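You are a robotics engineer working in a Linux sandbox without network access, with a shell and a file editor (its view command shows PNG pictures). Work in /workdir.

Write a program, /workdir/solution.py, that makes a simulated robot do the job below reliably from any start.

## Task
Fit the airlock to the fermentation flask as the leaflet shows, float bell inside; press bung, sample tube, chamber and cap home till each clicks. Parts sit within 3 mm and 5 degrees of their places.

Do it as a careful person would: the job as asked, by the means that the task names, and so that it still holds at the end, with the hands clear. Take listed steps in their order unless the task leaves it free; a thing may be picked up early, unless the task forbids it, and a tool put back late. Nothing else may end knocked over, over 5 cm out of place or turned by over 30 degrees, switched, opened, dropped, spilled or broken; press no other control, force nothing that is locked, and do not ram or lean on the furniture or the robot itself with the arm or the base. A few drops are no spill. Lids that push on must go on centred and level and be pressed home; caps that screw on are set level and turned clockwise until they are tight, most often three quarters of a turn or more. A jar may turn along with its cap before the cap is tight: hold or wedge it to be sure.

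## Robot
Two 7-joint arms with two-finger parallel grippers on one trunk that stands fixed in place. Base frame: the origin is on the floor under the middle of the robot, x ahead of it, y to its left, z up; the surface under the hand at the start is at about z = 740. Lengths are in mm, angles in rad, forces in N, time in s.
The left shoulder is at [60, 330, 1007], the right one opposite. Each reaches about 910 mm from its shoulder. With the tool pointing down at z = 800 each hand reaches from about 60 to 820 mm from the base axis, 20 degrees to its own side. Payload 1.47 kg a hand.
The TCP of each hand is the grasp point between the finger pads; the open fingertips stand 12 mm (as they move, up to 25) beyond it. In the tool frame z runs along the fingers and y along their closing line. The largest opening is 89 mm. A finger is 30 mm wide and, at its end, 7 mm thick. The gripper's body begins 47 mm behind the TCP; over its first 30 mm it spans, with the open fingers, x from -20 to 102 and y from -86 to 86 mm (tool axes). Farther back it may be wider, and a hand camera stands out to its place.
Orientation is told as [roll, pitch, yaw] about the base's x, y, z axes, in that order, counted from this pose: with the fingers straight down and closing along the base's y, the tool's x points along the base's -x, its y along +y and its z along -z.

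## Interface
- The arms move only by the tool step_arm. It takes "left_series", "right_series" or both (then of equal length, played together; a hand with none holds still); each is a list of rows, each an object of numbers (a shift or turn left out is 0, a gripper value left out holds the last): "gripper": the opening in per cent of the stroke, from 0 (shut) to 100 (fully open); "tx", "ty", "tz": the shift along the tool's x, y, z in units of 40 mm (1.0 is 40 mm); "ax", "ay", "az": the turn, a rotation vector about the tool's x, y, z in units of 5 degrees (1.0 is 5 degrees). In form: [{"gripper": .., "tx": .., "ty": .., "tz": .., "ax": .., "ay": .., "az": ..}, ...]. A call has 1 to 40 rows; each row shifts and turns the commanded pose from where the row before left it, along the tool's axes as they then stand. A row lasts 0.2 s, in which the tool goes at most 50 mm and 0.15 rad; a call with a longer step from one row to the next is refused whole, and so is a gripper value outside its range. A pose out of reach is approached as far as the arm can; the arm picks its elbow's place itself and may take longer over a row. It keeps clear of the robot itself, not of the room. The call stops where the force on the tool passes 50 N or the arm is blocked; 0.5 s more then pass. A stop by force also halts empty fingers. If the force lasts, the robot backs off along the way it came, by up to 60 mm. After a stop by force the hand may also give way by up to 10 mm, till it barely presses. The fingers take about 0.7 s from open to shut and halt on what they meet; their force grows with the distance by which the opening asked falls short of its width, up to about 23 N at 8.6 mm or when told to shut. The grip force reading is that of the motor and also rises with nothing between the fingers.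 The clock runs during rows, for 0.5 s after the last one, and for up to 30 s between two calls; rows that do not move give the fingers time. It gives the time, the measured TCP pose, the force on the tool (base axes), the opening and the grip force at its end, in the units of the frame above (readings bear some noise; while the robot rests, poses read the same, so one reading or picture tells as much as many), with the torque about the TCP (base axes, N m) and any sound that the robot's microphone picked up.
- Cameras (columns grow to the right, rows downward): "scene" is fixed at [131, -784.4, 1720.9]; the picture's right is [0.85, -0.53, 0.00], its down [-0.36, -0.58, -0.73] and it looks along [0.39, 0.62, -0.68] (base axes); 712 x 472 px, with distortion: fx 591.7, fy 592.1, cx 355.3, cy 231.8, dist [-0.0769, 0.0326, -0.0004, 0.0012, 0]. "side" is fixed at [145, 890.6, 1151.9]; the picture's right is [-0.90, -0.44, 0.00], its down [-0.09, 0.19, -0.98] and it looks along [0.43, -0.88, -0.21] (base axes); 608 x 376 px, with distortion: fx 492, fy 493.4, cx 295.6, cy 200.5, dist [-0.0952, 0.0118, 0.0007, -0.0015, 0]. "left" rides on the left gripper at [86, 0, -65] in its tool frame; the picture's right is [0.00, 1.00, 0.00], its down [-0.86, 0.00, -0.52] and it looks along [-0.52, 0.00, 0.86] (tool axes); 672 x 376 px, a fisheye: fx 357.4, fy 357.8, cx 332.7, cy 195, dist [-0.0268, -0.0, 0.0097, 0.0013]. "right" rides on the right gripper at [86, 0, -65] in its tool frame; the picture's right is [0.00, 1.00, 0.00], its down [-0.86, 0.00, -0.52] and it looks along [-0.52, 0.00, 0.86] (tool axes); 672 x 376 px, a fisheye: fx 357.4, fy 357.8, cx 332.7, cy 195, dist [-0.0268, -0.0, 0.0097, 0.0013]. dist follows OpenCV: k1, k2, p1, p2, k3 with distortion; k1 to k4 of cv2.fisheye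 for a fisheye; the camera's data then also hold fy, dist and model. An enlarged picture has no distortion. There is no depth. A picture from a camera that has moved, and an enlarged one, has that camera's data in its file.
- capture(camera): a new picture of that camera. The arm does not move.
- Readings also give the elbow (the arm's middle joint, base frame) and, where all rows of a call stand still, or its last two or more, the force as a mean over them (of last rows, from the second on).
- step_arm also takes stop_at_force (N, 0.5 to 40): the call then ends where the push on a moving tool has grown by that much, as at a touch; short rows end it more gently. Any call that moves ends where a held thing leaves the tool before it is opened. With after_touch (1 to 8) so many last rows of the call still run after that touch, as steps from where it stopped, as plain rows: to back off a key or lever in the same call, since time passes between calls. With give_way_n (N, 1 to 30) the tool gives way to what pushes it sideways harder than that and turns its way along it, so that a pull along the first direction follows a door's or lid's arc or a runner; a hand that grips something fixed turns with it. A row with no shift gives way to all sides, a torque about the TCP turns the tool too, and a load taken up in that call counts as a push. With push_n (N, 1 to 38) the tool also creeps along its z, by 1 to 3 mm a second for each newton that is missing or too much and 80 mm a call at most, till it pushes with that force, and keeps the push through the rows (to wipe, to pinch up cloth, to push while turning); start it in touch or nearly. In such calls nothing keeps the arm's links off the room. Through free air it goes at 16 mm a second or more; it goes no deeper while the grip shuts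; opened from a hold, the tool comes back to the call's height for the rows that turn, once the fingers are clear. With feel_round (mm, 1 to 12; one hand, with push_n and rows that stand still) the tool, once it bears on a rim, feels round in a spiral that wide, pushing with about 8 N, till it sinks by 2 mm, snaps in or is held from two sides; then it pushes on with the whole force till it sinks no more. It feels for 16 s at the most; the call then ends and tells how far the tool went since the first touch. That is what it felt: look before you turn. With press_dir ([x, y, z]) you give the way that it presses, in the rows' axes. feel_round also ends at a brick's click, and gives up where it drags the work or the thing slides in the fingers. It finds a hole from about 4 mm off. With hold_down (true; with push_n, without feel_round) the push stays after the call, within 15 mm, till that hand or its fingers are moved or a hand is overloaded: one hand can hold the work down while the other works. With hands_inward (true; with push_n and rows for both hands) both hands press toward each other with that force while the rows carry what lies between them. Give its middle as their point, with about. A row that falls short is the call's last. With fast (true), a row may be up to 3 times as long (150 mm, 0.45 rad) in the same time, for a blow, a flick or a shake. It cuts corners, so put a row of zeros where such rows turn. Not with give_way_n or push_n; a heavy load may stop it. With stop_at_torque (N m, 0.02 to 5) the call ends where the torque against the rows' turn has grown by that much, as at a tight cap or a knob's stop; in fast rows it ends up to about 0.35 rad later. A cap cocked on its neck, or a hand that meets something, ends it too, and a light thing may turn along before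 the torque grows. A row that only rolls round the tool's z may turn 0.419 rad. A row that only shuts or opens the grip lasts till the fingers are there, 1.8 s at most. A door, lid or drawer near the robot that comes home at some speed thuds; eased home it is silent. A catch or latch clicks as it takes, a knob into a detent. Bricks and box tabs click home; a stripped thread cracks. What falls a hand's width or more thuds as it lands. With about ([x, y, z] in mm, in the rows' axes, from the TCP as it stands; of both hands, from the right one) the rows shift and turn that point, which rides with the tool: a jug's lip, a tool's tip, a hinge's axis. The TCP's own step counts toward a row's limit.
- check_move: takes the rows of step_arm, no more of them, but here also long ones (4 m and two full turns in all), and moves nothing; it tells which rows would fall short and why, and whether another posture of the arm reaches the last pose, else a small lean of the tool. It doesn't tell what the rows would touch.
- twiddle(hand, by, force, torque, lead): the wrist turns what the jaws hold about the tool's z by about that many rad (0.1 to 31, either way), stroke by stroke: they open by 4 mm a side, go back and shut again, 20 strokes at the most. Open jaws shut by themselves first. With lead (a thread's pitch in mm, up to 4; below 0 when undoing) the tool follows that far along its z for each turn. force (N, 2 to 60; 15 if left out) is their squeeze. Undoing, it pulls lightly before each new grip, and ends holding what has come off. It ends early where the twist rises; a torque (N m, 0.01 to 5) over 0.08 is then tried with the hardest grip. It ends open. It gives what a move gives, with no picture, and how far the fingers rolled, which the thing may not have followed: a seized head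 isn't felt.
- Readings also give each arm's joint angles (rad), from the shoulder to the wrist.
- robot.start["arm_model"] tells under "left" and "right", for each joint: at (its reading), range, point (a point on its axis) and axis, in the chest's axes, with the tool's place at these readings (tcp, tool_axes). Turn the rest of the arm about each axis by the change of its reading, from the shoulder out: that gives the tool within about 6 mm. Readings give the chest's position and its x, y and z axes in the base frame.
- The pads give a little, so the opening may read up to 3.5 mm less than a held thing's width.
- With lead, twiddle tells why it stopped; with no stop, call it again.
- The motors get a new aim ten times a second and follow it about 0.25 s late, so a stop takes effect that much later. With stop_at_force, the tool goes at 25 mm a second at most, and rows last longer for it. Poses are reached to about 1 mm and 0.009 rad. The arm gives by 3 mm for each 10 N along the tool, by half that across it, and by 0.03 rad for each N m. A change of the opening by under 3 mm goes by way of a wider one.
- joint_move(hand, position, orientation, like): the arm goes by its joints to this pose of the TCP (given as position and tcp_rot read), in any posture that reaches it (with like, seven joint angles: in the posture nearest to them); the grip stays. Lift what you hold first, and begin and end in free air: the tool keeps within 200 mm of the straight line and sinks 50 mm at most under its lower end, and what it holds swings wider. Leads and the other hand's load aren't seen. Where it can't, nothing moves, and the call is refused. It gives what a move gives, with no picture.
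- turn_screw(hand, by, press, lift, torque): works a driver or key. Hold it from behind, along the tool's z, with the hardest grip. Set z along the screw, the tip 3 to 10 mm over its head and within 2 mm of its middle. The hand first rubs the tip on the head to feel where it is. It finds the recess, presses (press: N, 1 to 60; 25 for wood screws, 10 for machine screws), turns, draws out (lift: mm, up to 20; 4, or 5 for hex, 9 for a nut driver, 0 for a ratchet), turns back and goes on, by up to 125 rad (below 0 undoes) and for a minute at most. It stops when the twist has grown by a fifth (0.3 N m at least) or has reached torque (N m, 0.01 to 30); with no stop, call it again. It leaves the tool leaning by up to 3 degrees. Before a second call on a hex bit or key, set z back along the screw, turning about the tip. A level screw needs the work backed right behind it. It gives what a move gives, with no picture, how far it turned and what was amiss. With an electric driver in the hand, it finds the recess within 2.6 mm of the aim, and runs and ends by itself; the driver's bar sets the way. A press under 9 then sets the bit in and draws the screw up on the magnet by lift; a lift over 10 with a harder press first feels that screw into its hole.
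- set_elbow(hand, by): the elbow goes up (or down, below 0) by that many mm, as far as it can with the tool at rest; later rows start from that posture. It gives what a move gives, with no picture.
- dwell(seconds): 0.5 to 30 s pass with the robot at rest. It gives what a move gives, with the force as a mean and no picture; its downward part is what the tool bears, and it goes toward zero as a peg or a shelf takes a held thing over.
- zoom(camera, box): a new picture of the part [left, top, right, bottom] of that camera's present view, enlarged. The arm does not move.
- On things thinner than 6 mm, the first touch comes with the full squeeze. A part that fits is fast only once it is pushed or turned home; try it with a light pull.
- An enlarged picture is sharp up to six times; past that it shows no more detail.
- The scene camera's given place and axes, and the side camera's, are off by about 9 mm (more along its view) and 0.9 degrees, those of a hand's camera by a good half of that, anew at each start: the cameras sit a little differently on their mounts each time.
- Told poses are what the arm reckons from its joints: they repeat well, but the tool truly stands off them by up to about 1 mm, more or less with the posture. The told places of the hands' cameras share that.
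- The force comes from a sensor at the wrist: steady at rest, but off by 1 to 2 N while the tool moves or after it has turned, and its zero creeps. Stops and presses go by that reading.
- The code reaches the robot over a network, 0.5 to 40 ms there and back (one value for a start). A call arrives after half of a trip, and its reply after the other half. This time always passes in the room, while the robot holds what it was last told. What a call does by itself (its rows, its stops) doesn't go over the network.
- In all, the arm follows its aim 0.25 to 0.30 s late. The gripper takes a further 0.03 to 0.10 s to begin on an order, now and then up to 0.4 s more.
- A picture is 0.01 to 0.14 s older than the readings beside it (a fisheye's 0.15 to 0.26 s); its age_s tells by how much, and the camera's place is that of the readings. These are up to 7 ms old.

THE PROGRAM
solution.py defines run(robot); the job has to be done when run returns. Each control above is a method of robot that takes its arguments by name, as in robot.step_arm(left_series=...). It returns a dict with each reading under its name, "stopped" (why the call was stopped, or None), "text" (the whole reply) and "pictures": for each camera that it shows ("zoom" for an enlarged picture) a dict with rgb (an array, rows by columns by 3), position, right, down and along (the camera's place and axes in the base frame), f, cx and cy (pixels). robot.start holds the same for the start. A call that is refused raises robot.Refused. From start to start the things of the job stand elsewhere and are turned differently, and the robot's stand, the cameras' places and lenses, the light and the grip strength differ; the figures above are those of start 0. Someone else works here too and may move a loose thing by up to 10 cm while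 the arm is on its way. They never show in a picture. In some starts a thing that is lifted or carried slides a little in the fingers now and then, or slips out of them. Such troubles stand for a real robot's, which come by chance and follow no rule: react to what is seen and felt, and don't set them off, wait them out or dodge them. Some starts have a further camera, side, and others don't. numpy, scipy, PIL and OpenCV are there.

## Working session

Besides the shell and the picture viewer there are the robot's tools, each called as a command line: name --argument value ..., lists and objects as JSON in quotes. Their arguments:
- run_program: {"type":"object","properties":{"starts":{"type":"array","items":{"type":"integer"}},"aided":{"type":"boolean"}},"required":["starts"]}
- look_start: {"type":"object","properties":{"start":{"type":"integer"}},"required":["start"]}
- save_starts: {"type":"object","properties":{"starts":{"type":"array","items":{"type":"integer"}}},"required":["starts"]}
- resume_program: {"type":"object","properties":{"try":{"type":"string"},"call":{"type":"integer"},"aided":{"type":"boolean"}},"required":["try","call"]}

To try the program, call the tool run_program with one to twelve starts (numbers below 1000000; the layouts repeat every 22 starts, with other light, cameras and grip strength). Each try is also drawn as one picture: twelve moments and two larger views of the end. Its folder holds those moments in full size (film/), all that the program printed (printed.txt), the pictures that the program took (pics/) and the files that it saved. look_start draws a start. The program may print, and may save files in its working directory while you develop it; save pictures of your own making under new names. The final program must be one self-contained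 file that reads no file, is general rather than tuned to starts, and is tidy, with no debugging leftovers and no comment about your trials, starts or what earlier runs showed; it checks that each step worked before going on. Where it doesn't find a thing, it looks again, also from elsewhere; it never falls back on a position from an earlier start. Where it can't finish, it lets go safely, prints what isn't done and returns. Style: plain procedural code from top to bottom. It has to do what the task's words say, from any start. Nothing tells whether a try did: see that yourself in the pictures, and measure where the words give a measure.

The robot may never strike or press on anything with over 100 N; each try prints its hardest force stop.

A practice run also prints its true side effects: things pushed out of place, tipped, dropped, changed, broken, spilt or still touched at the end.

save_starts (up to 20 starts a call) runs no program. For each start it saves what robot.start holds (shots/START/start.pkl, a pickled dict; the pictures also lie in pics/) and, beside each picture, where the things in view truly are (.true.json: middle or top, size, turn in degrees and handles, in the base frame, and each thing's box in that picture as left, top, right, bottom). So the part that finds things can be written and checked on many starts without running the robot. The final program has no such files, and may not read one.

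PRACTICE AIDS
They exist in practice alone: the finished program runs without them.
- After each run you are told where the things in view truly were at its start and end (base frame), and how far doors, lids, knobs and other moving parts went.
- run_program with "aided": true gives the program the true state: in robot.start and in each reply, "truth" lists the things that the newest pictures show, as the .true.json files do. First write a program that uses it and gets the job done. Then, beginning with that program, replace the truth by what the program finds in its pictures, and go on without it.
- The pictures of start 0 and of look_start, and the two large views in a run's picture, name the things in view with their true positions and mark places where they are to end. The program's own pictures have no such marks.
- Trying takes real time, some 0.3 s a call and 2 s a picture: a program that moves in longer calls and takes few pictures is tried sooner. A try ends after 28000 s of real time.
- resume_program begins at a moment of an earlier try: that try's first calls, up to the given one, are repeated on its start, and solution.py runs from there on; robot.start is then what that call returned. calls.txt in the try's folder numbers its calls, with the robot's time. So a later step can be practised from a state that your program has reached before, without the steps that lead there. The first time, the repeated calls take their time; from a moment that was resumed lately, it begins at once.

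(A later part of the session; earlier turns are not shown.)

```bash
cd /workdir && ls && wc -l src/*.py && cat dev/build.sh && cat src/a_head.py src/b_core.py
```

```text
dev
pics
runs
shots
solution.py
src
start0
  105 src/a_head.py
  173 src/b_core.py
  153 src/c_shapes.py
  295 src/d_robot.py
   59 src/e_look.py
  253 src/f_fit.py
  259 src/g_plan.py
  311 src/h_job.py
 1608 total
#!/bin/bash
cd /workdir; cat src/[a-z]_*.py "$@" > solution.py; python3 -c "import ast;ast.parse(open('solution.py').read())"; wc -l solution.py
"""Fits an airlock to a fermentation flask: bung, sample tube, chamber, float bell, cap.

The hand cameras find each thing by its colour and fit its outline to the edges in an enlarged
picture. A pose is (R, p) in the base frame, in mm. A thing's own frame lies in the middle of its
top, with z up along its axis.
"""
from contextlib import suppress
from functools import partial

import cv2
import numpy as np
from scipy import ndimage
from scipy.spatial import cKDTree
from scipy.spatial.transform import Rotation

HANDS = ("left", "right")
SIDE = {"left": 1, "right": -1}
UP = np.array([0.0, 0.0, 1.0])
UPRIGHT = np.eye(3)
TABLE = 740.0
FAINT_EDGE = 0.012
# Costs in planning: of having to set a part down and grip it anew, and of what cannot be done.
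REGRIP, IMPOSSIBLE = 50.0, 1e3

# Round things as (radius, height) from the top down, and further circles as (x, radius, height).
PROFILE = {
    "flask": [(25.2, 0), (25.2, -40), (47, -112), (64.5, -117), (64.5, -125), (52, -165)],
    "bung": [(26, -0.6), (26, -16), (20.9, -16), (19.5, -32)],
    "tube": [(5.2, 0), (6.2, -1), (6.2, -22), (3, -22), (3, -143), (2, -144)],
    "chamber": [(17.5, 0), (17.5, -53), (6, -57), (6, -83), (8, -83), (8, -86), (5, -86),
                (3.5, -104)],
    "bell": [(9.5, 0), (10.5, -1), (10.5, -2.5), (10.5, -35)],
    "cap": [(20, 0), (21, -1), (21, -13)]}
CIRCLES = {
    "flask": [(0, 25.2, 0), (0, 22.4, 0)],
    "bung": [(-12.5, 4.7, 0), (-12.5, 3.2, -1.5), (10, 6.7, 0), (10, 5.2, -1.5),
             (-12.5, 3.2, -32), (10, 5.2, -32)],
    "chamber": [(0, 14.5, -1), (0, 3.5, -15), (0, 17.6, -30), (0, 17.6, -31.2), (0, 14.5, -51)]}
# Parts whose outline is the same either way up, and how unevenly bright their open end is at least.
HOLLOW = {"bell": 0.4, "cap": 0.4}
RING_RADIUS, RING_THICKNESS, RING_HEIGHT = 56.0, 8.5, -121.0
# The stand's bar, post and foot as opposite corners, and how far its holes lie from its middle.
STAND = np.array([[(-55.3, -16, -16), (55.3, 16, 0)], [(-4, -16, -130), (4, 16, -16)],
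                  [(-60, -35, -135), (60, 35, -130)]])
STAND_HOLE = 35.0

# The parts in the leaflet's order: what each sits on, how far off its axis and above its top.
SEAT = {"bung": ("flask", 0, 16), "tube": ("bung", -12.5, 22), "chamber": ("bung", 10, 86),
        "bell": ("chamber", 0, -12), "cap": ("chamber", 0, 4.5)}
# How far below its top a part may be gripped, and how far the fingers may reach at its seat.
GRIP = {"bung": (8, 12), "tube": (11,), "chamber": (20, 7, 45), "bell": (5, 17, 29),
        "cap": (5.5, 9)}
FINGER_ROOM = {"bung": 15, "tube": 19, "bell": 10}
# The range of angles between the fingers and a part's axis at which it can be put in its seat.
LEANS = (-15, 75)
# The tilts at which a part can rest on the table, in degrees from upright.
RESTS = {"bung": (0, 68, 90, 180), "tube": (88.5,), "chamber": (90, 75, 180),
         "bell": (0, 90, 180), "cap": (0, 90, 180)}
# How far the top of a part stands above the stand's bar while it hangs there.
HANGING = {"tube": 22, "chamber": 86}

TABLE_COLOUR = np.array([95, 118, 140]) / 255
# The range of hue and the least saturation of the coloured things.
HUES = {"cap": (-20, 9, 0.42), "flask": (9, 33, 0.42), "bell": (33, 70, 0.42),
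        "tube": (95, 170, 0.33)}
LEAFLET_SLOPE = 1.6
GOOD_FIT = 0.45
ATTEMPTS = 12
THINGS = ("flask", "stand", "bung", "chamber", "tube", "bell", "cap")
# Further places on the table to look down on, each with the way that the hand points.
LOOKOUTS = [(620, 0, 0), (600, -260, 30), (600, 260, -30), (440, 0, 0), (440, -280, 0),
            (440, 280, 0), (740, -200, 40), (740, 200, -40), (600, 480, 0), (600, 0, 60)]

# The hand camera's nominal place and axes, and edges of the open +y finger, in the tool frame.
CAMERA_PLACE = np.array([86.4, 0.0, -64.7])
CAMERA_AXES = np.array([[0, -0.85609, -0.51683], [1, 0, 0], [0, -0.51683, 0.85609]])
FINGER_EDGES = np.array([[(15.71, 51.41, -2.5), (15.58, 51.48, 6.5)],
                         [(7.73, 58.38, -17.5), (7.81, 58.23, -2.5)],
                         [(14.73, 48.2, 10.47), (14.73, 50.8, 10.47)],
                         [(9.2, 44.52, 10.73), (-10.8, 44.48, 10.58)],
                         [(-14.92, 44.48, 4.5), (-15.01, 44.52, -13.5)]])
STROKE = 89.0
LEAST_BEND = 0.75
PARKING = np.array([340.0, 590.0, 1150.0])
# Balls that cover the forearm and the wrist. From the wrist's joint: mm toward the elbow,
# mm outward, share of the way to the hand, and the radius.
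ARM_BALLS = np.array([(300, -10, 0, 55), (260, 65, 0, 48), (240, 0, 0, 50), (180, 0, 0, 50),
                      (150, 10, 0, 50), (120, 25, 0, 48), (90, 35, 0, 48), (60, 45, 0, 48),
                      (30, 45, 0, 48), (0, 42, 0, 48), (0, 0, 0, 48), (0, -42, 0, 52),
                      (0, -45, 0.5, 52), (0, -30, 1, 55)])

READINGS = {}   # the robot's newest readings
SOUNDS = []     # what the microphone has picked up
ARMS = {}       # hand: its kinematic model
CAMERAS = {}    # hand: its camera's lens and true mount
PLACES = {}     # thing: its pose where it was last seen
LOST = set()    # things whose place is not known
HELD = {}       # hand: (thing, its pose in the tool frame)
FITTED = []     # the parts that sit home
CLUTTER = []    # points that fill whatever else stands on the table
SHUNNED = []    # tool axes with which a step went wrong


class Trouble(Exception):
    """A step did not work."""


# ---------------------------------------------------------------- geometry

def unit(v):
    return v / (np.linalg.norm(v, axis=-1, keepdims=True) + 1e-12)


def turn(rotvec):
    return cv2.Rodrigues(np.asarray(rotvec, float))[0]


def rotvec(R):
    return Rotation.from_matrix(R).as_rotvec()


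def heading(degrees):
    return np.array([np.cos(np.radians(degrees)), np.sin(np.radians(degrees)), 0.0])


def yawed(degrees):
    return turn(np.radians(degrees) * UP)


def tilted(degrees):
    return turn([0, np.radians(degrees), 0])


def bearing(v):
    return np.degrees(np.arctan2(v[1], v[0]))


def angle(a, b):
    return np.degrees(np.arccos(np.clip(unit(a) @ unit(b), -1, 1)))


def wrap(degrees):
    return (degrees + 180) % 360 - 180


def swing(a, b):
    """The least rotation that takes direction a to direction b."""
    axis = np.cross(a, b)
    if np.linalg.norm(axis) < 1e-6:
        axis = np.cross(a, [0.6, 0.8, 0.01])
    return turn(unit(axis) * np.radians(angle(a, b)))


def tool_axes(azimuth, tilt):
    """Fingers down and leaning out by tilt toward azimuth, camera on the far side."""
    out, c, s = heading(azimuth), np.cos(np.radians(tilt)), np.sin(np.radians(tilt))
    x, z = c * out + s * UP, s * out - c * UP
    return np.column_stack([x, np.cross(z, x), z])


def project(view, points):
    X = (points - view["eye"]) @ view["axes"]
    depth = np.maximum(X[..., 2], 1.0)
    scale = 1 / depth
    if view["dist"] is not None:
        r = np.hypot(X[..., 0], X[..., 1]) + 1e-9
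        t = np.arctan2(r, X[..., 2])
        scale = t * np.polyval([*view["dist"][::-1], 1], np.minimum(t, 1.4) ** 2) / r
    return X[..., :2] * scale[..., None] * view["focal"] + view["centre"]


def sight(view, uv):
    """Unit directions of the rays through these pixels."""
    xy = (np.asarray(uv, float) - view["centre"]) / view["focal"]
    if view["dist"] is not None:
        r = np.linalg.norm(xy, axis=-1, keepdims=True) + 1e-9
        t = r
        for _ in range(4):
            t = r / np.polyval([*view["dist"][::-1], 1], t ** 2)
        xy = xy * np.tan(t) / r
    return unit(np.concatenate([xy, np.ones_like(xy[..., :1])], -1)) @ view["axes"].T


def at_height(view, uv, z):
    ray = sight(view, uv)
    return view["eye"] + ray * (z - view["eye"][2]) / np.minimum(ray[..., 2:], -0.05)


def in_picture(view, uv, margin=2):
    h, w = view["rgb"].shape[:2]
    return ((uv[..., 0] > margin) & (uv[..., 0] < w - 1 - margin)
            & (uv[..., 1] > margin) & (uv[..., 1] < h - 1 - margin))


def sample(image, uv):
    uv = uv.astype(np.float32)
    flat = uv.reshape(-1, uv.shape[-2], 2)
    return cv2.remap(image, flat, None, cv2.INTER_LINEAR).reshape(uv.shape[:-1] + image.shape[2:])


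# ------------------------------------------------------------ edge fitting

def edge_strength(view, uv, normal, blur):
    """Contrast across the expected edges, less the contrast along them."""
    if blur not in view:
        image = cv2.GaussianBlur(np.log(view["rgb"].astype(np.float32) + 25), (0, 0), blur)
        view[blur] = [cv2.Sobel(image, -1, *d, scale=blur / 8) for d in ((1, 0), (0, 1))]
    gx, gy = (sample(g, uv) for g in view[blur])
    nx, ny = normal[..., :1], normal[..., 1:]
    across = np.linalg.norm(gx * nx + gy * ny, axis=-1)
    along = np.linalg.norm(gx * ny - gy * nx, axis=-1)
    return np.maximum(across - along, 0) * in_picture(view, uv)


def edges_in(view, points, tangents, R, p):
    uv = project(view, points @ R.T + p)
    along = unit(project(view, (points + 0.1 * tangents) @ R.T + p) - uv)
    return uv, along[:, ::-1] * [1, -1]


def edge_score(view, edges, R, p, blur, shifts=np.zeros((1, 3))):
    """How well (0 to 1) the picture bears out these edges, for each shift of the pose."""
    points, tangents = edges
    if len(points) < 8:
        return np.zeros(len(shifts))
    normal = edges_in(view, points, tangents, R, p)[1]
    strength = edge_strength(view, project(view, points @ R.T + p + shifts[:, None]), normal, blur)
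    return (strength / (strength + FAINT_EDGE)).mean(axis=1)


def refine(views, outline, R, p, freedom, reaches=(10, 6, 4, 2.5, 2.5)):
    """Pull a body's pose onto the edges in the views.

    outline(view, R, p) gives edge points and their tangents in the body's frame. Each row
    of freedom is a twist (shift, turn) that the pose may make, as large as its uncertainty.
    Returns the pose and the share of the outline that lies on an edge.
    """
    moved, share = np.zeros(len(freedom)), 0.0
    for reach in reaches:
        offsets = np.arange(-2 * reach, 2 * reach + 0.1, 0.5)
        slopes, misses, weights = [], [], []
        for view in views:
            points, tangents = outline(view, R, p)
            if len(points) < 8:
                continue
            uv, normal = edges_in(view, points, tangents, R, p)
            strength = edge_strength(view, uv[:, None] + offsets[:, None] * normal[:, None],
                                     normal[:, None], 1.3)
            mid = strength[:, 1:-1]
            peaks = np.sqrt(mid) * (mid >= strength[:, :-2]) * (mid > strength[:, 2:])
            k = (peaks * np.exp(-0.5 * (offsets[1:-1] / reach) ** 2)).argmax(axis=1) + 1
            a, b, c = (strength[np.arange(len(k)), k + d] for d in (-1, 0, 1))
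            misses.append(offsets[k] + np.clip(0.25 * (c - a) / (2 * b - a - c + 1e-9), -0.5, 0.5))
            weights.append(b / (b + FAINT_EDGE))
            arm = points @ R.T
            nudged = p + arm + 1e-3 * (freedom[:, None, :3] + np.cross(freedom[:, None, 3:], arm))
            slopes.append(1e3 * ((project(view, nudged) - uv) * normal).sum(-1).T)
        if not slopes:
            return R, p, 0.0
        J, miss, weight = np.vstack(slopes), np.concatenate(misses), np.concatenate(weights)
        step = np.zeros(len(freedom))
        for width in (1, 0.5, 0.3, 0.3):
            w = weight / (1 + ((miss - J @ step) / (width * reach)) ** 2) ** 2 / 4
            step = np.linalg.solve(J.T * w @ J + np.eye(len(step)), J.T * w @ miss - moved)
        moved += step
        R, p = turn(step @ freedom[:, 3:]) @ R, p + step @ freedom[:, :3]
        share = np.mean((np.abs(miss - J @ step) < 2) & (weight > 0.4))
    return R, p, share


def twists(shifts=(), turns=()):
    return np.array([[*s, 0, 0, 0] for s in shifts] + [[0, 0, 0, *np.radians(t)] for t in turns])


def lattice(a, b, count):
    """A square grid of shifts from -a to a and from -b to b."""
    k = np.linspace(-1, 1, count)
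    return (k[:, None, None] * a + k[None, :, None] * b).reshape(-1, 3)
```

```bash
cd /workdir && cat src/c_shapes.py src/d_robot.py
```

```text
# ------------------------------------------------------------------ shapes

def spokes(count):
    a = np.linspace(0, 2 * np.pi, count, endpoint=False)
    return np.column_stack([np.cos(a), np.sin(a), 0 * a])


def segments(ends, count):
    """Points along straight edges, and their tangents."""
    k = ((np.arange(count) + 0.5) / count)[:, None, None]
    points = ends[:, 0] * (1 - k) + ends[:, 1] * k
    return points.reshape(-1, 3), np.tile(unit(ends[:, 1] - ends[:, 0]), (count, 1))


def length_of(name):
    return -STAND[2, 0, 2] if name == "stand" else -PROFILE[name][-1][1]


def radius_of(name):
    return STAND[2, 1, 0] if name == "stand" else max(r for r, _ in PROFILE[name])


def middle_of(name, R, p):
    return p - R[:, 2] * length_of(name) / 2


def width_at(name, depth):
    radii, heights = np.transpose(PROFILE[name])
    return 2 * np.interp(depth, -heights, radii)


def rest_height(name, tilt):
    """The height of the middle of a thing's top when it touches the table at this tilt."""
    radii, heights = np.transpose(PROFILE[name])
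    return TABLE + (radii * np.sin(np.radians(tilt)) - heights * np.cos(np.radians(tilt))).max()


def fingertip(opening):
    """How far the fingertips stand beyond the TCP."""
    return 25.3 - 54 * (1 - np.cos(np.arcsin(opening / 114.3 - 0.12)))


def finger_boxes(opening):
    y, tip = opening / 2, fingertip(opening)
    boxes = np.array([[(-16, y - 0.3, tip - 60), (16, y + 9, tip + 0.5)],
                      [(-10, y, tip - 60), (10, y + 16, tip - 10)],
                      [(-14, y - 5, -75), (14, y + 30, tip - 40)]])
    return np.vstack([boxes, boxes * [1, -1, 1]])


def behind_boxes(boxes, eye, points):
    t = (boxes[:, :, None] - eye) / (points - eye + 1e-9)
    return (t.min(axis=1).max(axis=-1) < np.minimum(t.max(axis=1).min(axis=-1), 1) - 1e-3).any(0)


def behind(name, eye, points):
    """Which points the thing hides from the eye, all in the thing's frame."""
    if name == "stand":
        return behind_boxes(STAND, eye, points)
    hidden, ray = np.zeros(len(points), bool), points - eye + 1e-9
    nearest = -(ray[:, :2] @ eye[:2]) / (ray[:, :2] ** 2).sum(axis=1)
    for (r0, z0), (r1, z1) in zip(PROFILE[name], PROFILE[name][1:]):
        if z0 > z1:
            ends = (np.array([[z0 - 0.1], [z1 + 0.1]]) - eye[2]) / ray[:, 2]
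            t0, t1 = np.clip(np.sort(ends, axis=0), 0, 1)
            passing = eye[:2] + np.clip(nearest, t0, t1)[:, None] * ray[:, :2]
            hidden |= (t1 > t0) & (np.linalg.norm(passing, axis=1) < min(r0, r1) - 0.1)
    return hidden


def circle(x, r, z, spacing):
    out = spokes(int(2 * np.pi * r / spacing) + 4)
    return out * r + [x, 0, z], np.cross(UP, out)


def round_edges(name, eye, spacing):
    """The circles of a round thing and its flanks as the eye sees them."""
    profile = PROFILE[name]
    edges = [circle(0, r, z, spacing) for r, z in profile]
    for (r0, z0), (r1, z1) in zip(profile, profile[1:]):
        if z0 - z1 > 3:
            cosine = (r0 + (r1 - r0) / (z1 - z0) * (eye[2] - z0)) / (np.hypot(*eye[:2]) + 1e-9)
            for sign in (-1, 1) if abs(cosine) < 1 else ():
                out = heading(bearing(eye) + sign * np.degrees(np.arccos(cosine)))
                steep = np.hypot(*eye[:2]) / np.linalg.norm(eye - z1 * UP)
                edges.append(segments(np.array([[r0 * out + z0 * UP, r1 * out + z1 * UP]]),
                                      int((z0 - z1) * steep / spacing) + 1))
    return edges


def ring_edges(eye, spacing):
    out = spokes(int(2 * np.pi * RING_RADIUS / spacing))
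    core = RING_RADIUS * out + RING_HEIGHT * UP
    a, b = ((eye - core) * out).sum(axis=1), eye[2] - RING_HEIGHT
    edges = []
    for sign in (-1, 1):
        t = np.arctan2(b, a) + sign * np.arccos(RING_THICKNESS / np.hypot(a, b))
        points = core + RING_THICKNESS * (np.cos(t)[:, None] * out + np.sin(t)[:, None] * UP)
        edges.append((points, np.cross(UP, out)))
    return edges


def stand_edges(spacing):
    edges = []
    for box, along in ((STAND[0], 0), (STAND[0], 1), (STAND[1], 2), (STAND[2], 0), (STAND[2], 1)):
        corners = [(i, j, k) for i in (0, 1) for j in (0, 1) for k in (0, 1)]
        ends = [[box[c, range(3)] for c in corners if c[along] == end] for end in (0, 1)]
        edges.append(segments(np.stack(ends, 1), int(np.ptp(box[:, along]) / spacing)))
    return edges


def shown(view, name, points):
    """Which points of a thing lie in the picture, hidden neither by fingers nor by other things."""
    tool, tcp = view["tool"]
    seen = in_picture(view, project(view, points))
    seen &= ~behind_boxes(view["fingers"], (view["eye"] - tcp) @ tool, (points - tcp) @ tool)
    for other, (R, p) in view["things"].items():
        if other not in (name, "flask") and (name, other) != ("bell", "chamber"):
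            seen &= ~behind(other, (view["eye"] - p) @ R, (points - p) @ R)
    return seen


def outline(name, view, R, p, count=60, holes=True):
    """The edges of a thing that show in a view, as points and tangents in its own frame."""
    eye, spacing = (view["eye"] - p) @ R, 2 * np.pi * radius_of(name) / count
    if name == "stand":
        edges = stand_edges(spacing)
    else:
        edges = ring_edges(eye, spacing) if name == "flask" else round_edges(name, eye, spacing)
    solid = sum(len(points) for points, _ in edges) * (name != "flask")
    for x, r, z in CIRCLES.get(name, []):
        facing = (eye[2] > z) == (z > -length_of(name) / 2)
        if (facing or name == "chamber") and (holes or x == 0):
            edges.append(circle(x, r, z, spacing))
    points, tangents = (np.vstack(e) for e in zip(*edges))
    seen = shown(view, name, points @ R.T + p)
    seen[:solid] &= ~behind(name, eye, points[:solid])
    return points[seen], tangents[seen]


def skin(name, spacing=3.0):
    """Points all over a thing's surface, in its own frame."""
    if name == "stand":
        grids = [np.meshgrid(*(np.linspace(a, b, int((b - a) / spacing) + 2) for a, b in box.T))
                 for box in STAND]
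        return np.vstack([np.stack(grid, -1).reshape(-1, 3) for grid in grids])
    profile, points = np.array([(0, 0)] + PROFILE[name] + [(0, -length_of(name))], float), []
    for a, b in zip(profile, profile[1:]):
        for r, z in np.linspace(a, b, int(np.linalg.norm(b - a) / spacing) + 2):
            points.append(spokes(int(2 * np.pi * r / spacing) + 1) * r + z * UP)
    return np.vstack(points)


# --------------------------------------------------------------- kinematics

def load_robot(start):
    READINGS.update(start)
    chest, axes = np.array(start["chest position"]), np.array(start["chest axes"])
    for hand in HANDS:
        model, lens = start["arm_model"][hand], start["pictures"][hand]
        ARMS[hand] = dict(
            at=np.array(model["at"]), range=np.array(model["range"]),
            point=model["point"] @ axes + chest, axis=unit(model["axis"] @ axes),
            tcp=model["tcp"] @ axes + chest,
            tool=Rotation.from_matrix((model["tool_axes"] @ axes).T).as_matrix())
        ARMS[hand]["range"][3, 0] = LEAST_BEND
        CAMERAS[hand] = dict(eye=CAMERA_PLACE, axes=CAMERA_AXES, rgb=lens["rgb"], balance=1 / 255,
                             focal=np.array([lens["f"], lens["fy"]]), dist=np.array(lens["dist"]),
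                             centre=np.array([lens["cx"], lens["cy"]]))


def arm_frames(hand, q):
    """Tool axes, TCP, joint places and joint axes for a batch of postures."""
    arm, points, axes = ARMS[hand], [], []
    R, t = np.tile(np.eye(3), (len(q), 1, 1)), np.zeros((len(q), 3))
    for point, axis, change in zip(arm["point"], arm["axis"], (q - arm["at"]).T):
        points.append(R @ point + t)
        axes.append(R @ axis)
        R = R @ Rotation.from_rotvec(change[:, None] * axis).as_matrix()
        t = points[-1] - R @ point
    return R @ arm["tool"], R @ arm["tcp"] + t, np.stack(points, 1), np.stack(axes, 1)


def postures(hand, R, p, seed=None):
    """Joint angles for a batch of tool poses, and whether each pose is reached."""
    arm = ARMS[hand]
    q = np.tile([0, 0.2, 0, 1.5, 0, 0.9, 0] if seed is None else seed, (len(p), 1))
    if seed is None:
        out = (p - 200 * R[:, :, 2] - arm["point"][0]).T
        q[:, 0] = arm["axis"][0, 2] * np.arctan2(out[1], out[0])
        tool, _, _, axes = arm_frames(hand, q)
        q[:, 6] = np.arctan2((np.cross(tool[:, :, 1], R[:, :, 1]) * axes[:, 6]).sum(axis=1),
                             (tool[:, :, 1] * R[:, :, 1]).sum(axis=1))
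    ease = np.array([1, 1, 0.3, 1, 1, 1, 1])
    for _ in range(25):
        tool, tcp, points, axes = arm_frames(hand, q)
        miss = np.hstack([(p - tcp) / 300, rotvec(R @ tool.transpose(0, 2, 1))])
        J = np.dstack([np.cross(axes, tcp[:, None] - points) / 300, axes]) * ease[:, None]
        gain = np.linalg.solve(J.transpose(0, 2, 1) @ J + 1e-3 * np.eye(6), miss[..., None])
        step = (J @ gain)[..., 0] * ease
        if np.abs(step).max() < 1e-4:
            break
        step /= np.maximum(np.abs(step).max(axis=1, keepdims=True) / 0.4, 1)
        q = np.clip(q + step, arm["range"][:, 0] + 0.1, arm["range"][:, 1] - 0.1)
    return q, np.linalg.norm(miss, axis=1) < 3e-3


def strain(q):
    """A cost for postures near the arm's limits, its full stretch or its wrist's dead point."""
    return (np.maximum(0.9 - q[..., 3], 0) * 4 + np.maximum(q[..., 3] - 2.7, 0) * 4
            + np.maximum(0.4 - q[..., 5], 0) * 4 + 0.2 * q[..., 4] ** 2 + 0.05 * q[..., 6] ** 2
            + np.maximum(np.abs(q[..., 6]) - 2.4, 0) * 4)


# ---------------------------------------------------------------- clearance

def obstacles(*without):
    clouds = [skin(name) @ R.T + p for name, (R, p) in PLACES.items() if name not in without]
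    return cKDTree(np.vstack(clouds + CLUTTER + [np.zeros((1, 3))]), 32, False, balanced_tree=False)


def hand_balls(opening):
    """Balls (x, y, z, radius) that cover the fingers, and balls that cover the rest of the hand."""
    y, tip = opening / 2, fingertip(opening)
    fingers = [(x, y + 3.5, tip - back, 3.5) for x in (-12, -4, 4, 12) for back in (3, 11, 20)]
    fingers += [(x, y + 7, tip - back, 9) for x in (-7, 7) for back in (22, 36)]
    body = [(0, y + 12, tip - 50, 17), (0, 35 + 0.39 * opening, -67, 19), (0, 28, -72, 29),
            (0, 20, -105, 38), (0, 14, -140, 44), (0, 0, -180, 50), (0, 0, -225, 52),
            (-46, 0, -96, 26), (-46, 0, -120, 26), (94, 0, -78, 26), (60, 0, -100, 14)]
    return [np.vstack([balls, np.multiply(balls, [1, -1, 1, 1])]) for balls in (fingers, body)]


def load_balls(name, R, p):
    depth = np.linspace(0, length_of(name), 12)
    return np.column_stack([p - depth[:, None] * R[:, 2], np.maximum(width_at(name, depth) / 2, 8)])


def gap(tree, centres, radii, floor=TABLE):
    free = tree.query(centres, distance_upper_bound=np.max(radii) + 90, eps=0.05)[0]
    return (np.minimum(free, centres[..., 2] - floor) - radii).min(axis=-1)


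def hand_gaps(R, p, opening, tree, load=None):
    """For each tool pose, the room round the fingers with their load and round the hand."""
    fingers, body = hand_balls(opening)
    if load is not None:
        fingers = np.vstack([fingers, load_balls(*load)])
    return [gap(tree, balls[:, :3] @ R.transpose(0, 2, 1) + p[:, None], balls[:, 3], floor)
            for balls, floor in ((fingers, TABLE), (body, TABLE - 13))]


def clearances(hand, q, opening, tree, load=None):
    """For each posture, the room round the fingers with their load and round the rest of the arm.

    The arm also has to keep off both shoulders and the other hand's parking place.
    """
    R, p, joints, axes = arm_frames(hand, q)
    fingers, body = hand_gaps(R, p, opening, tree, load)
    wrist = joints[:, 5]
    back = axes[:, 4] * np.sign((axes[:, 4] * (joints[:, 3] - wrist)).sum(axis=1, keepdims=True))
    ways = np.stack([back, SIDE[hand] * axes[:, 5], p - 247 * R[:, :, 2] - wrist], axis=1)
    arm = gap(tree, wrist[:, None] + ARM_BALLS[:, :3] @ ways, ARM_BALLS[:, 3] + 10)
    posts = np.array([ARMS["left"]["point"][0], ARMS["right"]["point"][0],
                      PARKING * [1, -SIDE[hand], 1]])
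    apart = np.linalg.norm((np.stack([wrist, p])[:, :, None] - posts)[..., :2], axis=-1)
    return fingers, np.min([body, arm, apart.min(axis=(0, 2)) - 170], axis=0)


# ------------------------------------------------------------------- motion

def act(robot, control, **arguments):
    reply = getattr(robot, control)(**arguments)
    READINGS.update(reply)
    SOUNDS.append(str(reply.get("heard")))
    return reply


def tool_pose(hand):
    R = Rotation.from_euler("xyz", READINGS[hand + "_tcp_rot"]).as_matrix() * [-1, 1, -1]
    return R, np.array(READINGS[hand + "_position"], float)


def force_on(hand):
    return np.array(READINGS[hand + "_wrist_force"], float)


def held_pose(hand):
    (tool, tcp), (_, R, p) = tool_pose(hand), HELD[hand]
    return tool @ R, tool @ p + tcp


def lose_load(hand):
    """Note that the held part has fallen, somewhere under the hand."""
    if hand in HELD:
        name = HELD.pop(hand)[0]
        PLACES[name] = tilted(90), np.r_[tool_pose(hand)[1][:2], TABLE]
        LOST.add(name)


def follow(robot, hand, poses, guard=None):
    """Play the steps from each pose to the next. Returns whether the guard felt a touch."""
    rows = []
    for (R0, p0), (R1, p1) in zip(poses, poses[1:]):
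        row = np.r_[(p1 - p0) @ R0 / 40, np.degrees(rotvec(R0.T @ R1)) / 5]
        rows.append(dict(zip(("tx", "ty", "tz", "ax", "ay", "az"), row.tolist())))
    options = dict(stop_at_force=guard) if guard else {}
    rows += [] if guard else [{}]
    for k in range(0, len(rows), 40):
        stopped = act(robot, "step_arm", **{hand + "_series": rows[k:k + 40]}, **options)["stopped"]
        if stopped and "as was asked" in stopped:
            return True
        if stopped:
            if "left the tool" in stopped:
                lose_load(hand)
            raise Trouble(stopped)
    return False


def move(robot, hand, R, p, pace=25, guard=None):
    """Go straight to a pose, by pace mm a row."""
    R0, p0 = tool_pose(hand)
    spin = rotvec(R @ R0.T)
    count = int(max(np.linalg.norm(p - p0) / pace, np.linalg.norm(spin) / 0.1)) + 1
    poses = [(turn(k * spin) @ R0, p0 + k * (p - p0)) for k in np.linspace(0, 1, count + 1)]
    return follow(robot, hand, poses, guard)


def shift(robot, hand, by, pace=25, guard=None):
    R, p = tool_pose(hand)
    return move(robot, hand, R, p + by, pace, guard)


def settle(robot, hand, R, p, within=0.6):
    """Take up what is left of the way to a pose close by."""
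    for _ in range(4):
        now, at = tool_pose(hand)
        if np.linalg.norm(at - p) < within and np.linalg.norm(rotvec(R @ now.T)) < within / 100:
            return
        if np.linalg.norm(at - p) > 25:
            break
        move(robot, hand, R, p)
    if np.linalg.norm(tool_pose(hand)[1] - p) > 2 + within:
        SHUNNED.append(R)
        raise Trouble("the arm does not reach its aim")


def set_fingers(robot, hand, opening):
    act(robot, "step_arm", **{hand + "_series": [dict(gripper=min(100 * opening / STROKE, 100))]})


def change_posture(robot, hand, R, p):
    q = postures(hand, R[None], p[None])[0][0]
    orientation = Rotation.from_matrix(R * [-1, 1, -1]).as_euler("xyz")
    stopped = act(robot, "joint_move", hand=hand, position=p.tolist(),
                  orientation=orientation.tolist(), like=q.tolist())["stopped"]
    if stopped:
        raise Trouble(stopped)


def ways_up(hand, R, p):
    """Postures at a pose and at places above it, some drawn in toward the shoulder."""
    inward = unit((ARMS[hand]["point"][0] - p) * [1, 1, 0])
    offsets = [(0, 0), (50, 0), (110, 0), (180, 0), (260, 0), (340, 0), (60, 70), (150, 70),
               (250, 110), (350, 150)]
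    places = np.array([p + rise * UP + pull * inward for rise, pull in offsets])
    seed = postures(hand, R[None], p[None])[0][0]
    q, reached = postures(hand, np.tile(R, (len(places), 1, 1)), places, seed)
    if not reached[0]:
        raise Trouble("a pose is out of reach")
    return q[reached & (places[:, 2] < max(1230, p[2] + 1))]


def leg_costs(hand, starts, ends, tree, least):
    """The cost of going by the joints from each of starts to each of ends."""
    k = np.linspace(0, 1, 14 if len(starts) > 1 and len(ends) > 1 else 8)[:, None]
    q = starts[:, None, None] * (1 - k) + ends[None, :, None] * k
    flat, shape = q.reshape(-1, 7), q.shape[:3]
    room = np.minimum(*clearances(hand, flat, READINGS[hand + "_opening"], tree, HELD.get(hand)))
    steps = np.linalg.norm(np.diff(arm_frames(hand, flat)[1].reshape(*shape, 3), axis=2), axis=-1)
    crowding = (np.maximum(90 - room, 0) / 25) ** 2 + strain(flat)
    blocked = (room < least).reshape(shape).any(axis=2)
    return (steps.sum(axis=2) + 20) * (1 + crowding.reshape(shape).mean(axis=2)) + 1e6 * blocked


def sweep(robot, hand, corners):
    """Take the tool along the way that it goes when the joints turn from posture to posture."""
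    q = np.vstack([np.linspace(a, b, 60) for a, b in zip(corners, corners[1:])])
    axes, places = arm_frames(hand, q)[:2]
    turns = np.linalg.norm(rotvec(axes[1:] @ axes[:-1].transpose(0, 2, 1)), axis=1)
    rows = np.cumsum(np.r_[0, np.maximum(np.linalg.norm(np.diff(places, axis=0), axis=1) / 35,
                                         turns / 0.11)])
    pace = np.minimum(np.arange(int(rows[-1]) + 3) + 1, 3)
    marks = np.cumsum(np.r_[0, np.minimum(pace, pace[::-1])])
    q = np.column_stack([np.interp(marks / marks[-1] * rows[-1], rows, joint) for joint in q.T])
    follow(robot, hand, list(zip(*arm_frames(hand, q)[:2])))


def travel(robot, hand, R, p):
    """Go to a pose through free air, up and over whatever stands in the way."""
    tree, starts, ends = obstacles(), ways_up(hand, *tool_pose(hand)), ways_up(hand, R, p)
    room = clearances(hand, np.array([starts[0], ends[0]]), READINGS[hand + "_opening"], tree,
                      HELD.get(hand))
    least = np.minimum(np.minimum(*room) - 3, 25)
    cost = (leg_costs(hand, starts[:1], starts, tree, least[0]).T
            + leg_costs(hand, starts, ends, tree, least.min())
            + leg_costs(hand, ends, ends[:1], tree, least[1]).T)
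    if cost.min() >= 1e6:
        SHUNNED.append(R)
        raise Trouble("there is no free way for the arm")
    i, j = np.unravel_index(cost.argmin(), cost.shape)
    sweep(robot, hand, [starts[0], starts[i], ends[j]])
    drifted = postures(hand, R[None], p[None], READINGS[hand + "_joint angles"])[0]
    if clearances(hand, drifted, 0, tree)[1][0] < min(room[1][1] - 5, 30):
        SHUNNED.append(R)
        raise Trouble("the elbow has swung too far")
    if j > 0:
        sweep(robot, hand, [ends[j], ends[0]])
    settle(robot, hand, R, p, within=2)


def back_off(robot, hand):
    """Raise a hand clear of all on the table, and bring its elbow back if that has swung far."""
    R, p = tool_pose(hand)
    clear = 1130 + (length_of(HELD[hand][0]) / 2 if hand in HELD else 0)
    places = p + np.arange(0, max(clear - p[2], 1), 10)[:, None] * UP
    q, reached = postures(hand, np.tile(R, (len(places), 1, 1)), places)
    k = max(np.cumprod(reached).sum() - 1, 0)
    if k > 0:
        move(robot, hand, R, places[k], 20)
    if places[k, 2] > clear - 40 and np.abs(q[k] - READINGS[hand + "_joint angles"]).max() > 0.8:
        with suppress(robot.Refused):
            change_posture(robot, hand, *tool_pose(hand))


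def park_pose(hand):
    return tool_axes(45 * SIDE[hand], 10), PARKING * [1, SIDE[hand], 1]


def park(robot, hand):
    if np.linalg.norm(tool_pose(hand)[1] - park_pose(hand)[1]) > 30:
        travel(robot, hand, *park_pose(hand))


def reach(robot, hand, R, p):
    park(robot, HANDS[hand == "left"])
    travel(robot, hand, R, p)
```

```bash
cd /workdir && cat src/e_look.py src/f_fit.py
```

```text
# ------------------------------------------------------------------ cameras

def viewpoint(hand, tool, tcp, load, opening):
    """Where a hand's camera looks at this pose of the tool, and what may hide things from it."""
    camera = CAMERAS[hand]
    things = {name: pose for name, pose in PLACES.items() if name not in LOST}
    if load:
        things[load[0]] = tool @ load[1], tool @ load[2] + tcp
    return dict(camera, eye=tool @ camera["eye"] + tcp, axes=tool @ camera["axes"], things=things,
                tool=(tool, tcp), fingers=finger_boxes(opening))


def present_view(hand):
    return viewpoint(hand, *tool_pose(hand), HELD.get(hand), READINGS[hand + "_opening"])


def take_picture(robot, hand, box=None):
    """A hand camera's view with its picture, whole or of this box."""
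    if box is not None:
        picture = act(robot, "zoom", camera=hand, box=[int(v) for v in box])["pictures"]["zoom"]
        return dict(present_view(hand), rgb=picture["rgb"], focal=np.full(2, picture["f"]),
                    centre=np.array([picture["cx"], picture["cy"]]), dist=None)
    rgb = act(robot, "capture", camera=hand)["pictures"][hand]["rgb"]
    bluish = rgb[(rgb[..., 2] > 1.12 * rgb[..., 0] + 2) & (rgb[..., 2] > 50)]
    if len(bluish) > rgb.size / 15:
        CAMERAS[hand]["balance"] = TABLE_COLOUR / np.median(bluish, axis=0)
    return dict(present_view(hand), rgb=rgb)


def close_up(robot, hand, points, margin):
    """An enlarged view of these points and of margin mm round them."""
    view = present_view(hand)
    size = np.array(view["rgb"].shape[1::-1])
    uv = np.clip(project(view, points), 0, size)
    pad = margin * view["focal"][0] / np.linalg.norm(points - view["eye"], axis=1)[:, None]
    low, high = (uv - pad).min(axis=0), (uv + pad).max(axis=0)
    half = np.clip((high - low).max() / 2, 56, size[1] / 2)
    middle = np.clip((low + high) / 2, half, size - half)
    return take_picture(robot, hand, np.r_[middle - half, middle + half])


def calibrate_camera(robot, hand):
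    """Find how the camera sits on its mount from where it sees the open fingers."""
    views = []
    for side, box in ((-1, (80, 226, 230, 376)), (1, (435, 226, 585, 376))):
        views.append(dict(take_picture(robot, hand, box), eye=CAMERA_PLACE, axes=CAMERA_AXES,
                          ends=FINGER_EDGES * [1, side, 1]))
    right, down, along = CAMERA_AXES.T
    shifts = np.vstack([lattice(14 * right, 14 * down, 29) + d * along for d in range(-24, 25, 3)])
    scores = sum(edge_score(view, segments(view["ends"], 5), UPRIGHT, np.zeros(3), 5, shifts)
                 for view in views)
    R, p, share = refine(views, lambda view, R, p: segments(view["ends"], 16), UPRIGHT,
                         shifts[scores.argmax()], twists(5 * np.eye(3), np.eye(3)),
                         (14, 10, 6, 4, 2.5, 2.5, 2.5))
    if share > 0.75:
        CAMERAS[hand].update(eye=(CAMERA_PLACE - p) @ R, axes=R.T @ CAMERA_AXES)
    return share > 0.75


# ------------------------------------------------------------ finding things

def fit(view, name, guesses, a, b, freedom, keep=3):
    """The best pose of a thing in a view, and how well its edges bear it out (0 to 1).

    Each guessed pose is tried at shifts of up to a and b, and the best few are refined.
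    The rows of freedom are the twists that the pose may then make.
    """
    scale = view["focal"][0] / np.linalg.norm(guesses[0][1] - view["eye"])
    span = scale * max(np.linalg.norm(a), np.linalg.norm(b))
    blur = 2 if span < 25 or scale < 2.5 else 3 if span < 45 else 5
    shifts = lattice(a, b, int(np.clip(span / blur, 2, 22)) * 2 + 1)
    rough = []
    for R, p in guesses:
        scores = edge_score(view, outline(name, view, R, p, 30, False), R, p, blur, shifts)
        for _ in range(keep):
            best = shifts[scores.argmax()]
            rough.append((scores.max(), R, p + best))
            scores[np.linalg.norm(shifts - best, axis=1) * scale < 2 * blur] = 0
    fine, edges = [], partial(outline, name)
    for _, R, p in sorted(rough, key=lambda entry: -entry[0])[:keep] + [(0, *guesses[0])]:
        R, p, share = refine([view], partial(edges, holes=False), R, p, freedom,
                             (2 * blur, 1.5 * blur, 4, 2.5, 2.5))
        fine.append((R, p, share))
    R, p, share = max(fine, key=lambda entry: entry[2])
    if name == "bung":
        R = max((R @ yawed(spin) for spin in range(0, 360, 6)),
                key=lambda R: edge_score(view, edges(view, R, p), R, p, 3)[0])
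        return refine([view], edges, R, p, np.vstack([freedom, twists(turns=[5 * R[:, 2]])]),
                      (6, 4, 2.5, 2.5))
    return R, p, share


def colour_mask(view, name):
    """The pixels that have the colour of a thing, or of the table."""
    if "hsv" not in view:
        rgb = cv2.GaussianBlur(view["rgb"].astype(np.float32), (0, 0), 1) * view["balance"]
        view["hsv"] = cv2.split(cv2.cvtColor(np.float32(rgb), cv2.COLOR_RGB2HSV))
    hue, saturation, value = view["hsv"]
    if name == "table":
        return (hue > 185) & (hue < 245) & (saturation > 0.18) & (value > 0.2)
    if name in HUES:
        low, high, least = HUES[name]
        return ((hue - low) % 360 < high - low) & (saturation > least) & (value > 0.15)
    if name == "chamber":
        ground = cv2.morphologyEx(cv2.blur(value, (5, 5)), cv2.MORPH_OPEN, np.ones((51, 51)))
        return (hue > 185) & (hue < 245) & (saturation > 0.1) & (value > 1.17 * ground)
    return (saturation < 0.2) & (value > 0.36)


def hull_of(uv):
    hull = cv2.convexHull(np.float32(uv))
    moments = cv2.moments(hull)
    area = moments["m00"] + 1e-6
    return hull, area, np.array([moments["m10"], moments["m01"]]) / area


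def resting_poses(name, fallen):
    """The ways a thing may rest, each as its axes and the height of the middle of its top."""
    if name == "stand":
        return [(yawed(yaw), TABLE + length_of(name)) for yaw in range(0, 180, 10)]
    poses = [(UPRIGHT, TABLE + length_of("stand") + HANGING[name])] if name == "tube" else []
    for tilt in RESTS.get(name, [0]):
        if fallen or tilt == 0:
            yaws = range(0, 360, 4 if name in HANGING else 12) if tilt % 180 else [0]
            poses += [(yawed(yaw) @ tilted(tilt), rest_height(name, tilt)) for yaw in yaws]
    return poses


def coloured_points(name):
    points = skin(name, radius_of(name) / 4)
    if name == "flask":
        return points[np.hypot(points[:, 0], points[:, 1]) > RING_RADIUS + 6]
    return points[points[:, 2] >= -HANGING[name]] if name == "tube" else points


def shows_colour(view, name, R, p):
    points = coloured_points(name) * [0.85, 0.85, 1] @ R.T + p
    uv = project(view, points[shown(view, name, points)])
    return (name not in HUES or len(uv) < len(points) / 4
            or sample(np.float32(colour_mask(view, name)), uv).mean() > 0.3)


def silhouette(view, name, R, p):
    return np.int32(hull_of(project(view, skin(name, 8) @ R.T + p))[0])


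def blob_guesses(view, name, fallen):
    """For each patch of a thing's colour on the table, the poses in which the thing would cover it."""
    points, rests = coloured_points(name), resting_poses(name, fallen)
    mask, ground = np.uint8(colour_mask(view, name)), np.uint8(colour_mask(view, "table"))
    for other, pose in view["things"].items():
        cv2.fillPoly(ground, [silhouette(view, other, *pose)], 1)
        if name not in HUES:
            for uv in np.int32(project(view, skin(other) @ pose[0].T + pose[1])):
                cv2.circle(mask, uv.tolist(), 3, 0, -1)
    mask = cv2.morphologyEx(mask, cv2.MORPH_OPEN, np.ones((3, 3)))
    middle, clutter, found = points.mean(axis=0), obstacles(*PLACES), []
    for contour in cv2.findContours(mask, cv2.RETR_EXTERNAL, cv2.CHAIN_APPROX_NONE)[0]:
        hull, area, centre = hull_of(contour)
        around = contour[:, 0] + 6 * unit(contour[:, 0] - centre)
        around = np.int32(around[in_picture(view, around)])
        if area < 20 or ground[around[:, 1], around[:, 0]].sum() < len(contour) / 5:
            continue
        poses = []
        for R, z in rests:
            level = z + R[2] @ middle
            p = at_height(view, centre, level) - R @ middle
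            model, size, offset = hull_of(project(view, points @ R.T + p))
            p = p + at_height(view, centre, level) - at_height(view, offset, level)
            common = cv2.intersectConvexConvex(hull, model + np.float32(centre - offset))[0]
            poses.append((common / (area + size - common), R, p))
            if not 0.1 < area / size < 5:
                break
        best, R, p = max(poses, key=lambda pose: pose[0], default=(0, UPRIGHT, UP))
        best -= 0.4 * (clutter.query(R @ middle + p)[0] < 12)
        if best > 0.4:
            poses.sort(key=lambda pose: -pose[0])
            found.append((best, [(R, p) for overlap, R, p in poses if overlap > 0.8 * poses[0][0]]))
    return [poses for _, poses in sorted(found, key=lambda entry: -entry[0])[:3]]


def seat_of(name):
    base, aside, above = SEAT[name]
    return PLACES[base][1] + aside * PLACES[base][0][:, 0] + above * UP


def seat_guesses(name, highest):
    """The poses in which a part would stand in its seat, up to this far from home."""
    return [(UPRIGHT, seat_of(name) + height * UP) for height in np.arange(0, max(highest, 0) + 2, 2)]


def holder_guesses(name):
    """The poses in which a part would hang in the stand."""
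    if name not in HANGING or "stand" in LOST:
        return []
    R, p = PLACES["stand"]
    tops = [p + R @ [x, 0, HANGING[name]] for x in (STAND_HOLE, -STAND_HOLE)]
    taken = [PLACES[other][1] for other in HANGING if other in PLACES and other not in LOST]
    return [[(UPRIGHT, top)] for top in tops if all(np.hypot(*(top - t)[:2]) > 15 for t in taken)]


def landmarks(name, R, p):
    """Points that span what is to be seen of a thing."""
    points = skin(name, radius_of(name) / 2)
    if name in HANGING and R[2, 2] > 0.9:
        points = points[points[:, 2] > -min(HANGING[name], 60) - 1]
    return points @ R.T + p


def fit_resting(view, name, guesses, span):
    """Fit a thing that rests on something, up to span mm from one of the guessed poses.

    From close by, its size in the picture tells its height better than the arm's readings do.
    """
    x, y = np.eye(3)[:2]
    firm, loose = (twists([3 * x, 3 * y, give * UP], [5 * UP] + [tip * x, tip * y] * (name in SEAT))
                   for give, tip in ((0.05, 0.05), (3, 0.7)))
    R, p, share = fit(view, name, guesses, span * x, span * y, firm)
    ray = p - view["eye"]
    near = np.linalg.norm(ray) < 300 and name != "tube"
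    best = R, p, share + (-0.03 if near else 0.1)
    for farther in (0, 0.015, -0.015, 0.03, -0.03):
        freed = refine([view], partial(outline, name), R, p + farther * ray, loose)
        if freed[2] > best[2] and np.linalg.norm(freed[1] - p) < (12 if near else 7):
            best = freed
    return best if best[1] is not p else (R, p, share)


def right_way_round(view, name, R, p):
    """A hollow part's pose, turned end for end if the end that faces the camera calls for it."""
    twins = [(R, p), (R @ tilted(180), p - length_of(name) * R[:, 2])]
    twins.sort(key=lambda pose: angle(pose[0][:, 2], view["eye"] - pose[1]))
    (facing, top), turned = twins
    disc = np.vstack([spokes(24) * r for r in np.linspace(2, radius_of(name) - 2.5, 4)])
    points = disc @ facing.T + top
    points = points[shown(view, name, points)]
    if len(points) < len(disc) / 2 or angle(facing[:, 2], view["eye"] - top) > 68:
        return R, p
    image = cv2.GaussianBlur(view["rgb"].astype(np.float32), (0, 0), 1.5).sum(axis=2)
    dark, bright = np.percentile(np.log(sample(image, project(view, points)) + 30), [10, 90])
    return turned if bright - dark > HOLLOW[name] else (facing, top)


def in_sight(hand, name, R, p):
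    return shown(present_view(hand), name, landmarks(name, R, p)).mean() > 0.6


def look_for(robot, hand, name, guesses, span):
    """Look closely for a thing about the guessed poses. Returns its pose and how well it fits."""
    view = close_up(robot, hand, np.vstack([landmarks(name, *pose) for pose in guesses]), span)
    R, p, share = fit_resting(view, name, guesses, span)
    return R, p, share * (len(outline(name, view, R, p)[0]) > 40 and shows_colour(view, name, R, p))


def note_place(name, R, p):
    """Note where a thing is. The parts that sit on it go along."""
    PLACES[name] = R, p
    LOST.discard(name)
    for part in FITTED:
        if SEAT[part][0] == name:
            note_place(part, PLACES[part][0], seat_of(part))


def search(robot, hand, view, name, fallen):
    """Find a thing anywhere in a wide view."""
    found = []
    places = blob_guesses(view, name, fallen) + holder_guesses(name)
    if fallen and name == list(SEAT)[len(FITTED)] and "flask" not in LOST:
        places.append(seat_guesses(name, 12))
    for guesses in places:
        if not in_sight(hand, name, *guesses[0]):
            continue
        lying = abs(guesses[0][0][2, 2]) < 0.9
        R, p, share = look_for(robot, hand, name, guesses, 30 if lying and name in HANGING else 10)
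        if lying and share > 0.3:
            R, p, share = look_for(robot, hand, name, [(R, p)], 6)
        found.append((share, R, p))
        if share > 0.75:
            break
    share, R, p = max(found, key=lambda entry: entry[0], default=(0, None, None))
    if share > GOOD_FIT:
        note_place(name, R, p)


def map_clutter(views):
    """Fill with points the space over the table that no view shows to be free.

    What the views cannot bound from above is a leaflet, which leans back from its front edge.
    """
    grid = np.moveaxis(np.mgrid[300:1100:12, -700:900:12, TABLE + 4:TABLE + 290:12], 0, -1)
    free, seen = np.zeros(grid.shape[:3], bool), np.zeros(grid.shape[:2], bool)
    for view in views:
        mask = np.uint8(colour_mask(view, "table"))
        for name, (R, p) in PLACES.items():
            hull = silhouette(view, name, R, p)
            cv2.polylines(cv2.fillPoly(mask, [hull], 1), [hull], True, 1, 12)
        mask = cv2.erode(cv2.medianBlur(mask, 5), np.ones((5, 5)))
        uv, (tool, tcp) = project(view, grid), view["tool"]
        free |= in_picture(view, uv) & (sample(mask, uv) > 0)
        hidden = behind_boxes(view["fingers"], (view["eye"] - tcp) @ tool,
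                              (grid[:, :, 0].reshape(-1, 3) - tcp) @ tool).reshape(seen.shape)
        seen |= in_picture(view, uv[:, :, 0]) & ~ndimage.binary_dilation(hidden, iterations=3)
    bare = np.argwhere(ndimage.binary_erosion(free[:, :, 0], iterations=2))[:, ::-1]
    top = cv2.convexHull(np.int32(np.vstack([bare, bare + [0, 40]])))
    seen = ndimage.maximum_filter1d(seen, 21, axis=0, origin=10)
    seen &= cv2.fillPoly(np.zeros(seen.shape, np.uint8), [top], 1) > 0
    endless = seen & ~free.any(axis=2)
    ceiling = TABLE + np.where(endless, 15 + LEAFLET_SLOPE * 12 * np.cumsum(endless, axis=0), 300)
    filled = (np.cumsum(free, axis=2) == 0) & seen[..., None] & (grid[..., 2] < ceiling[..., None])
    CLUTTER[:] = [grid[filled]]
```

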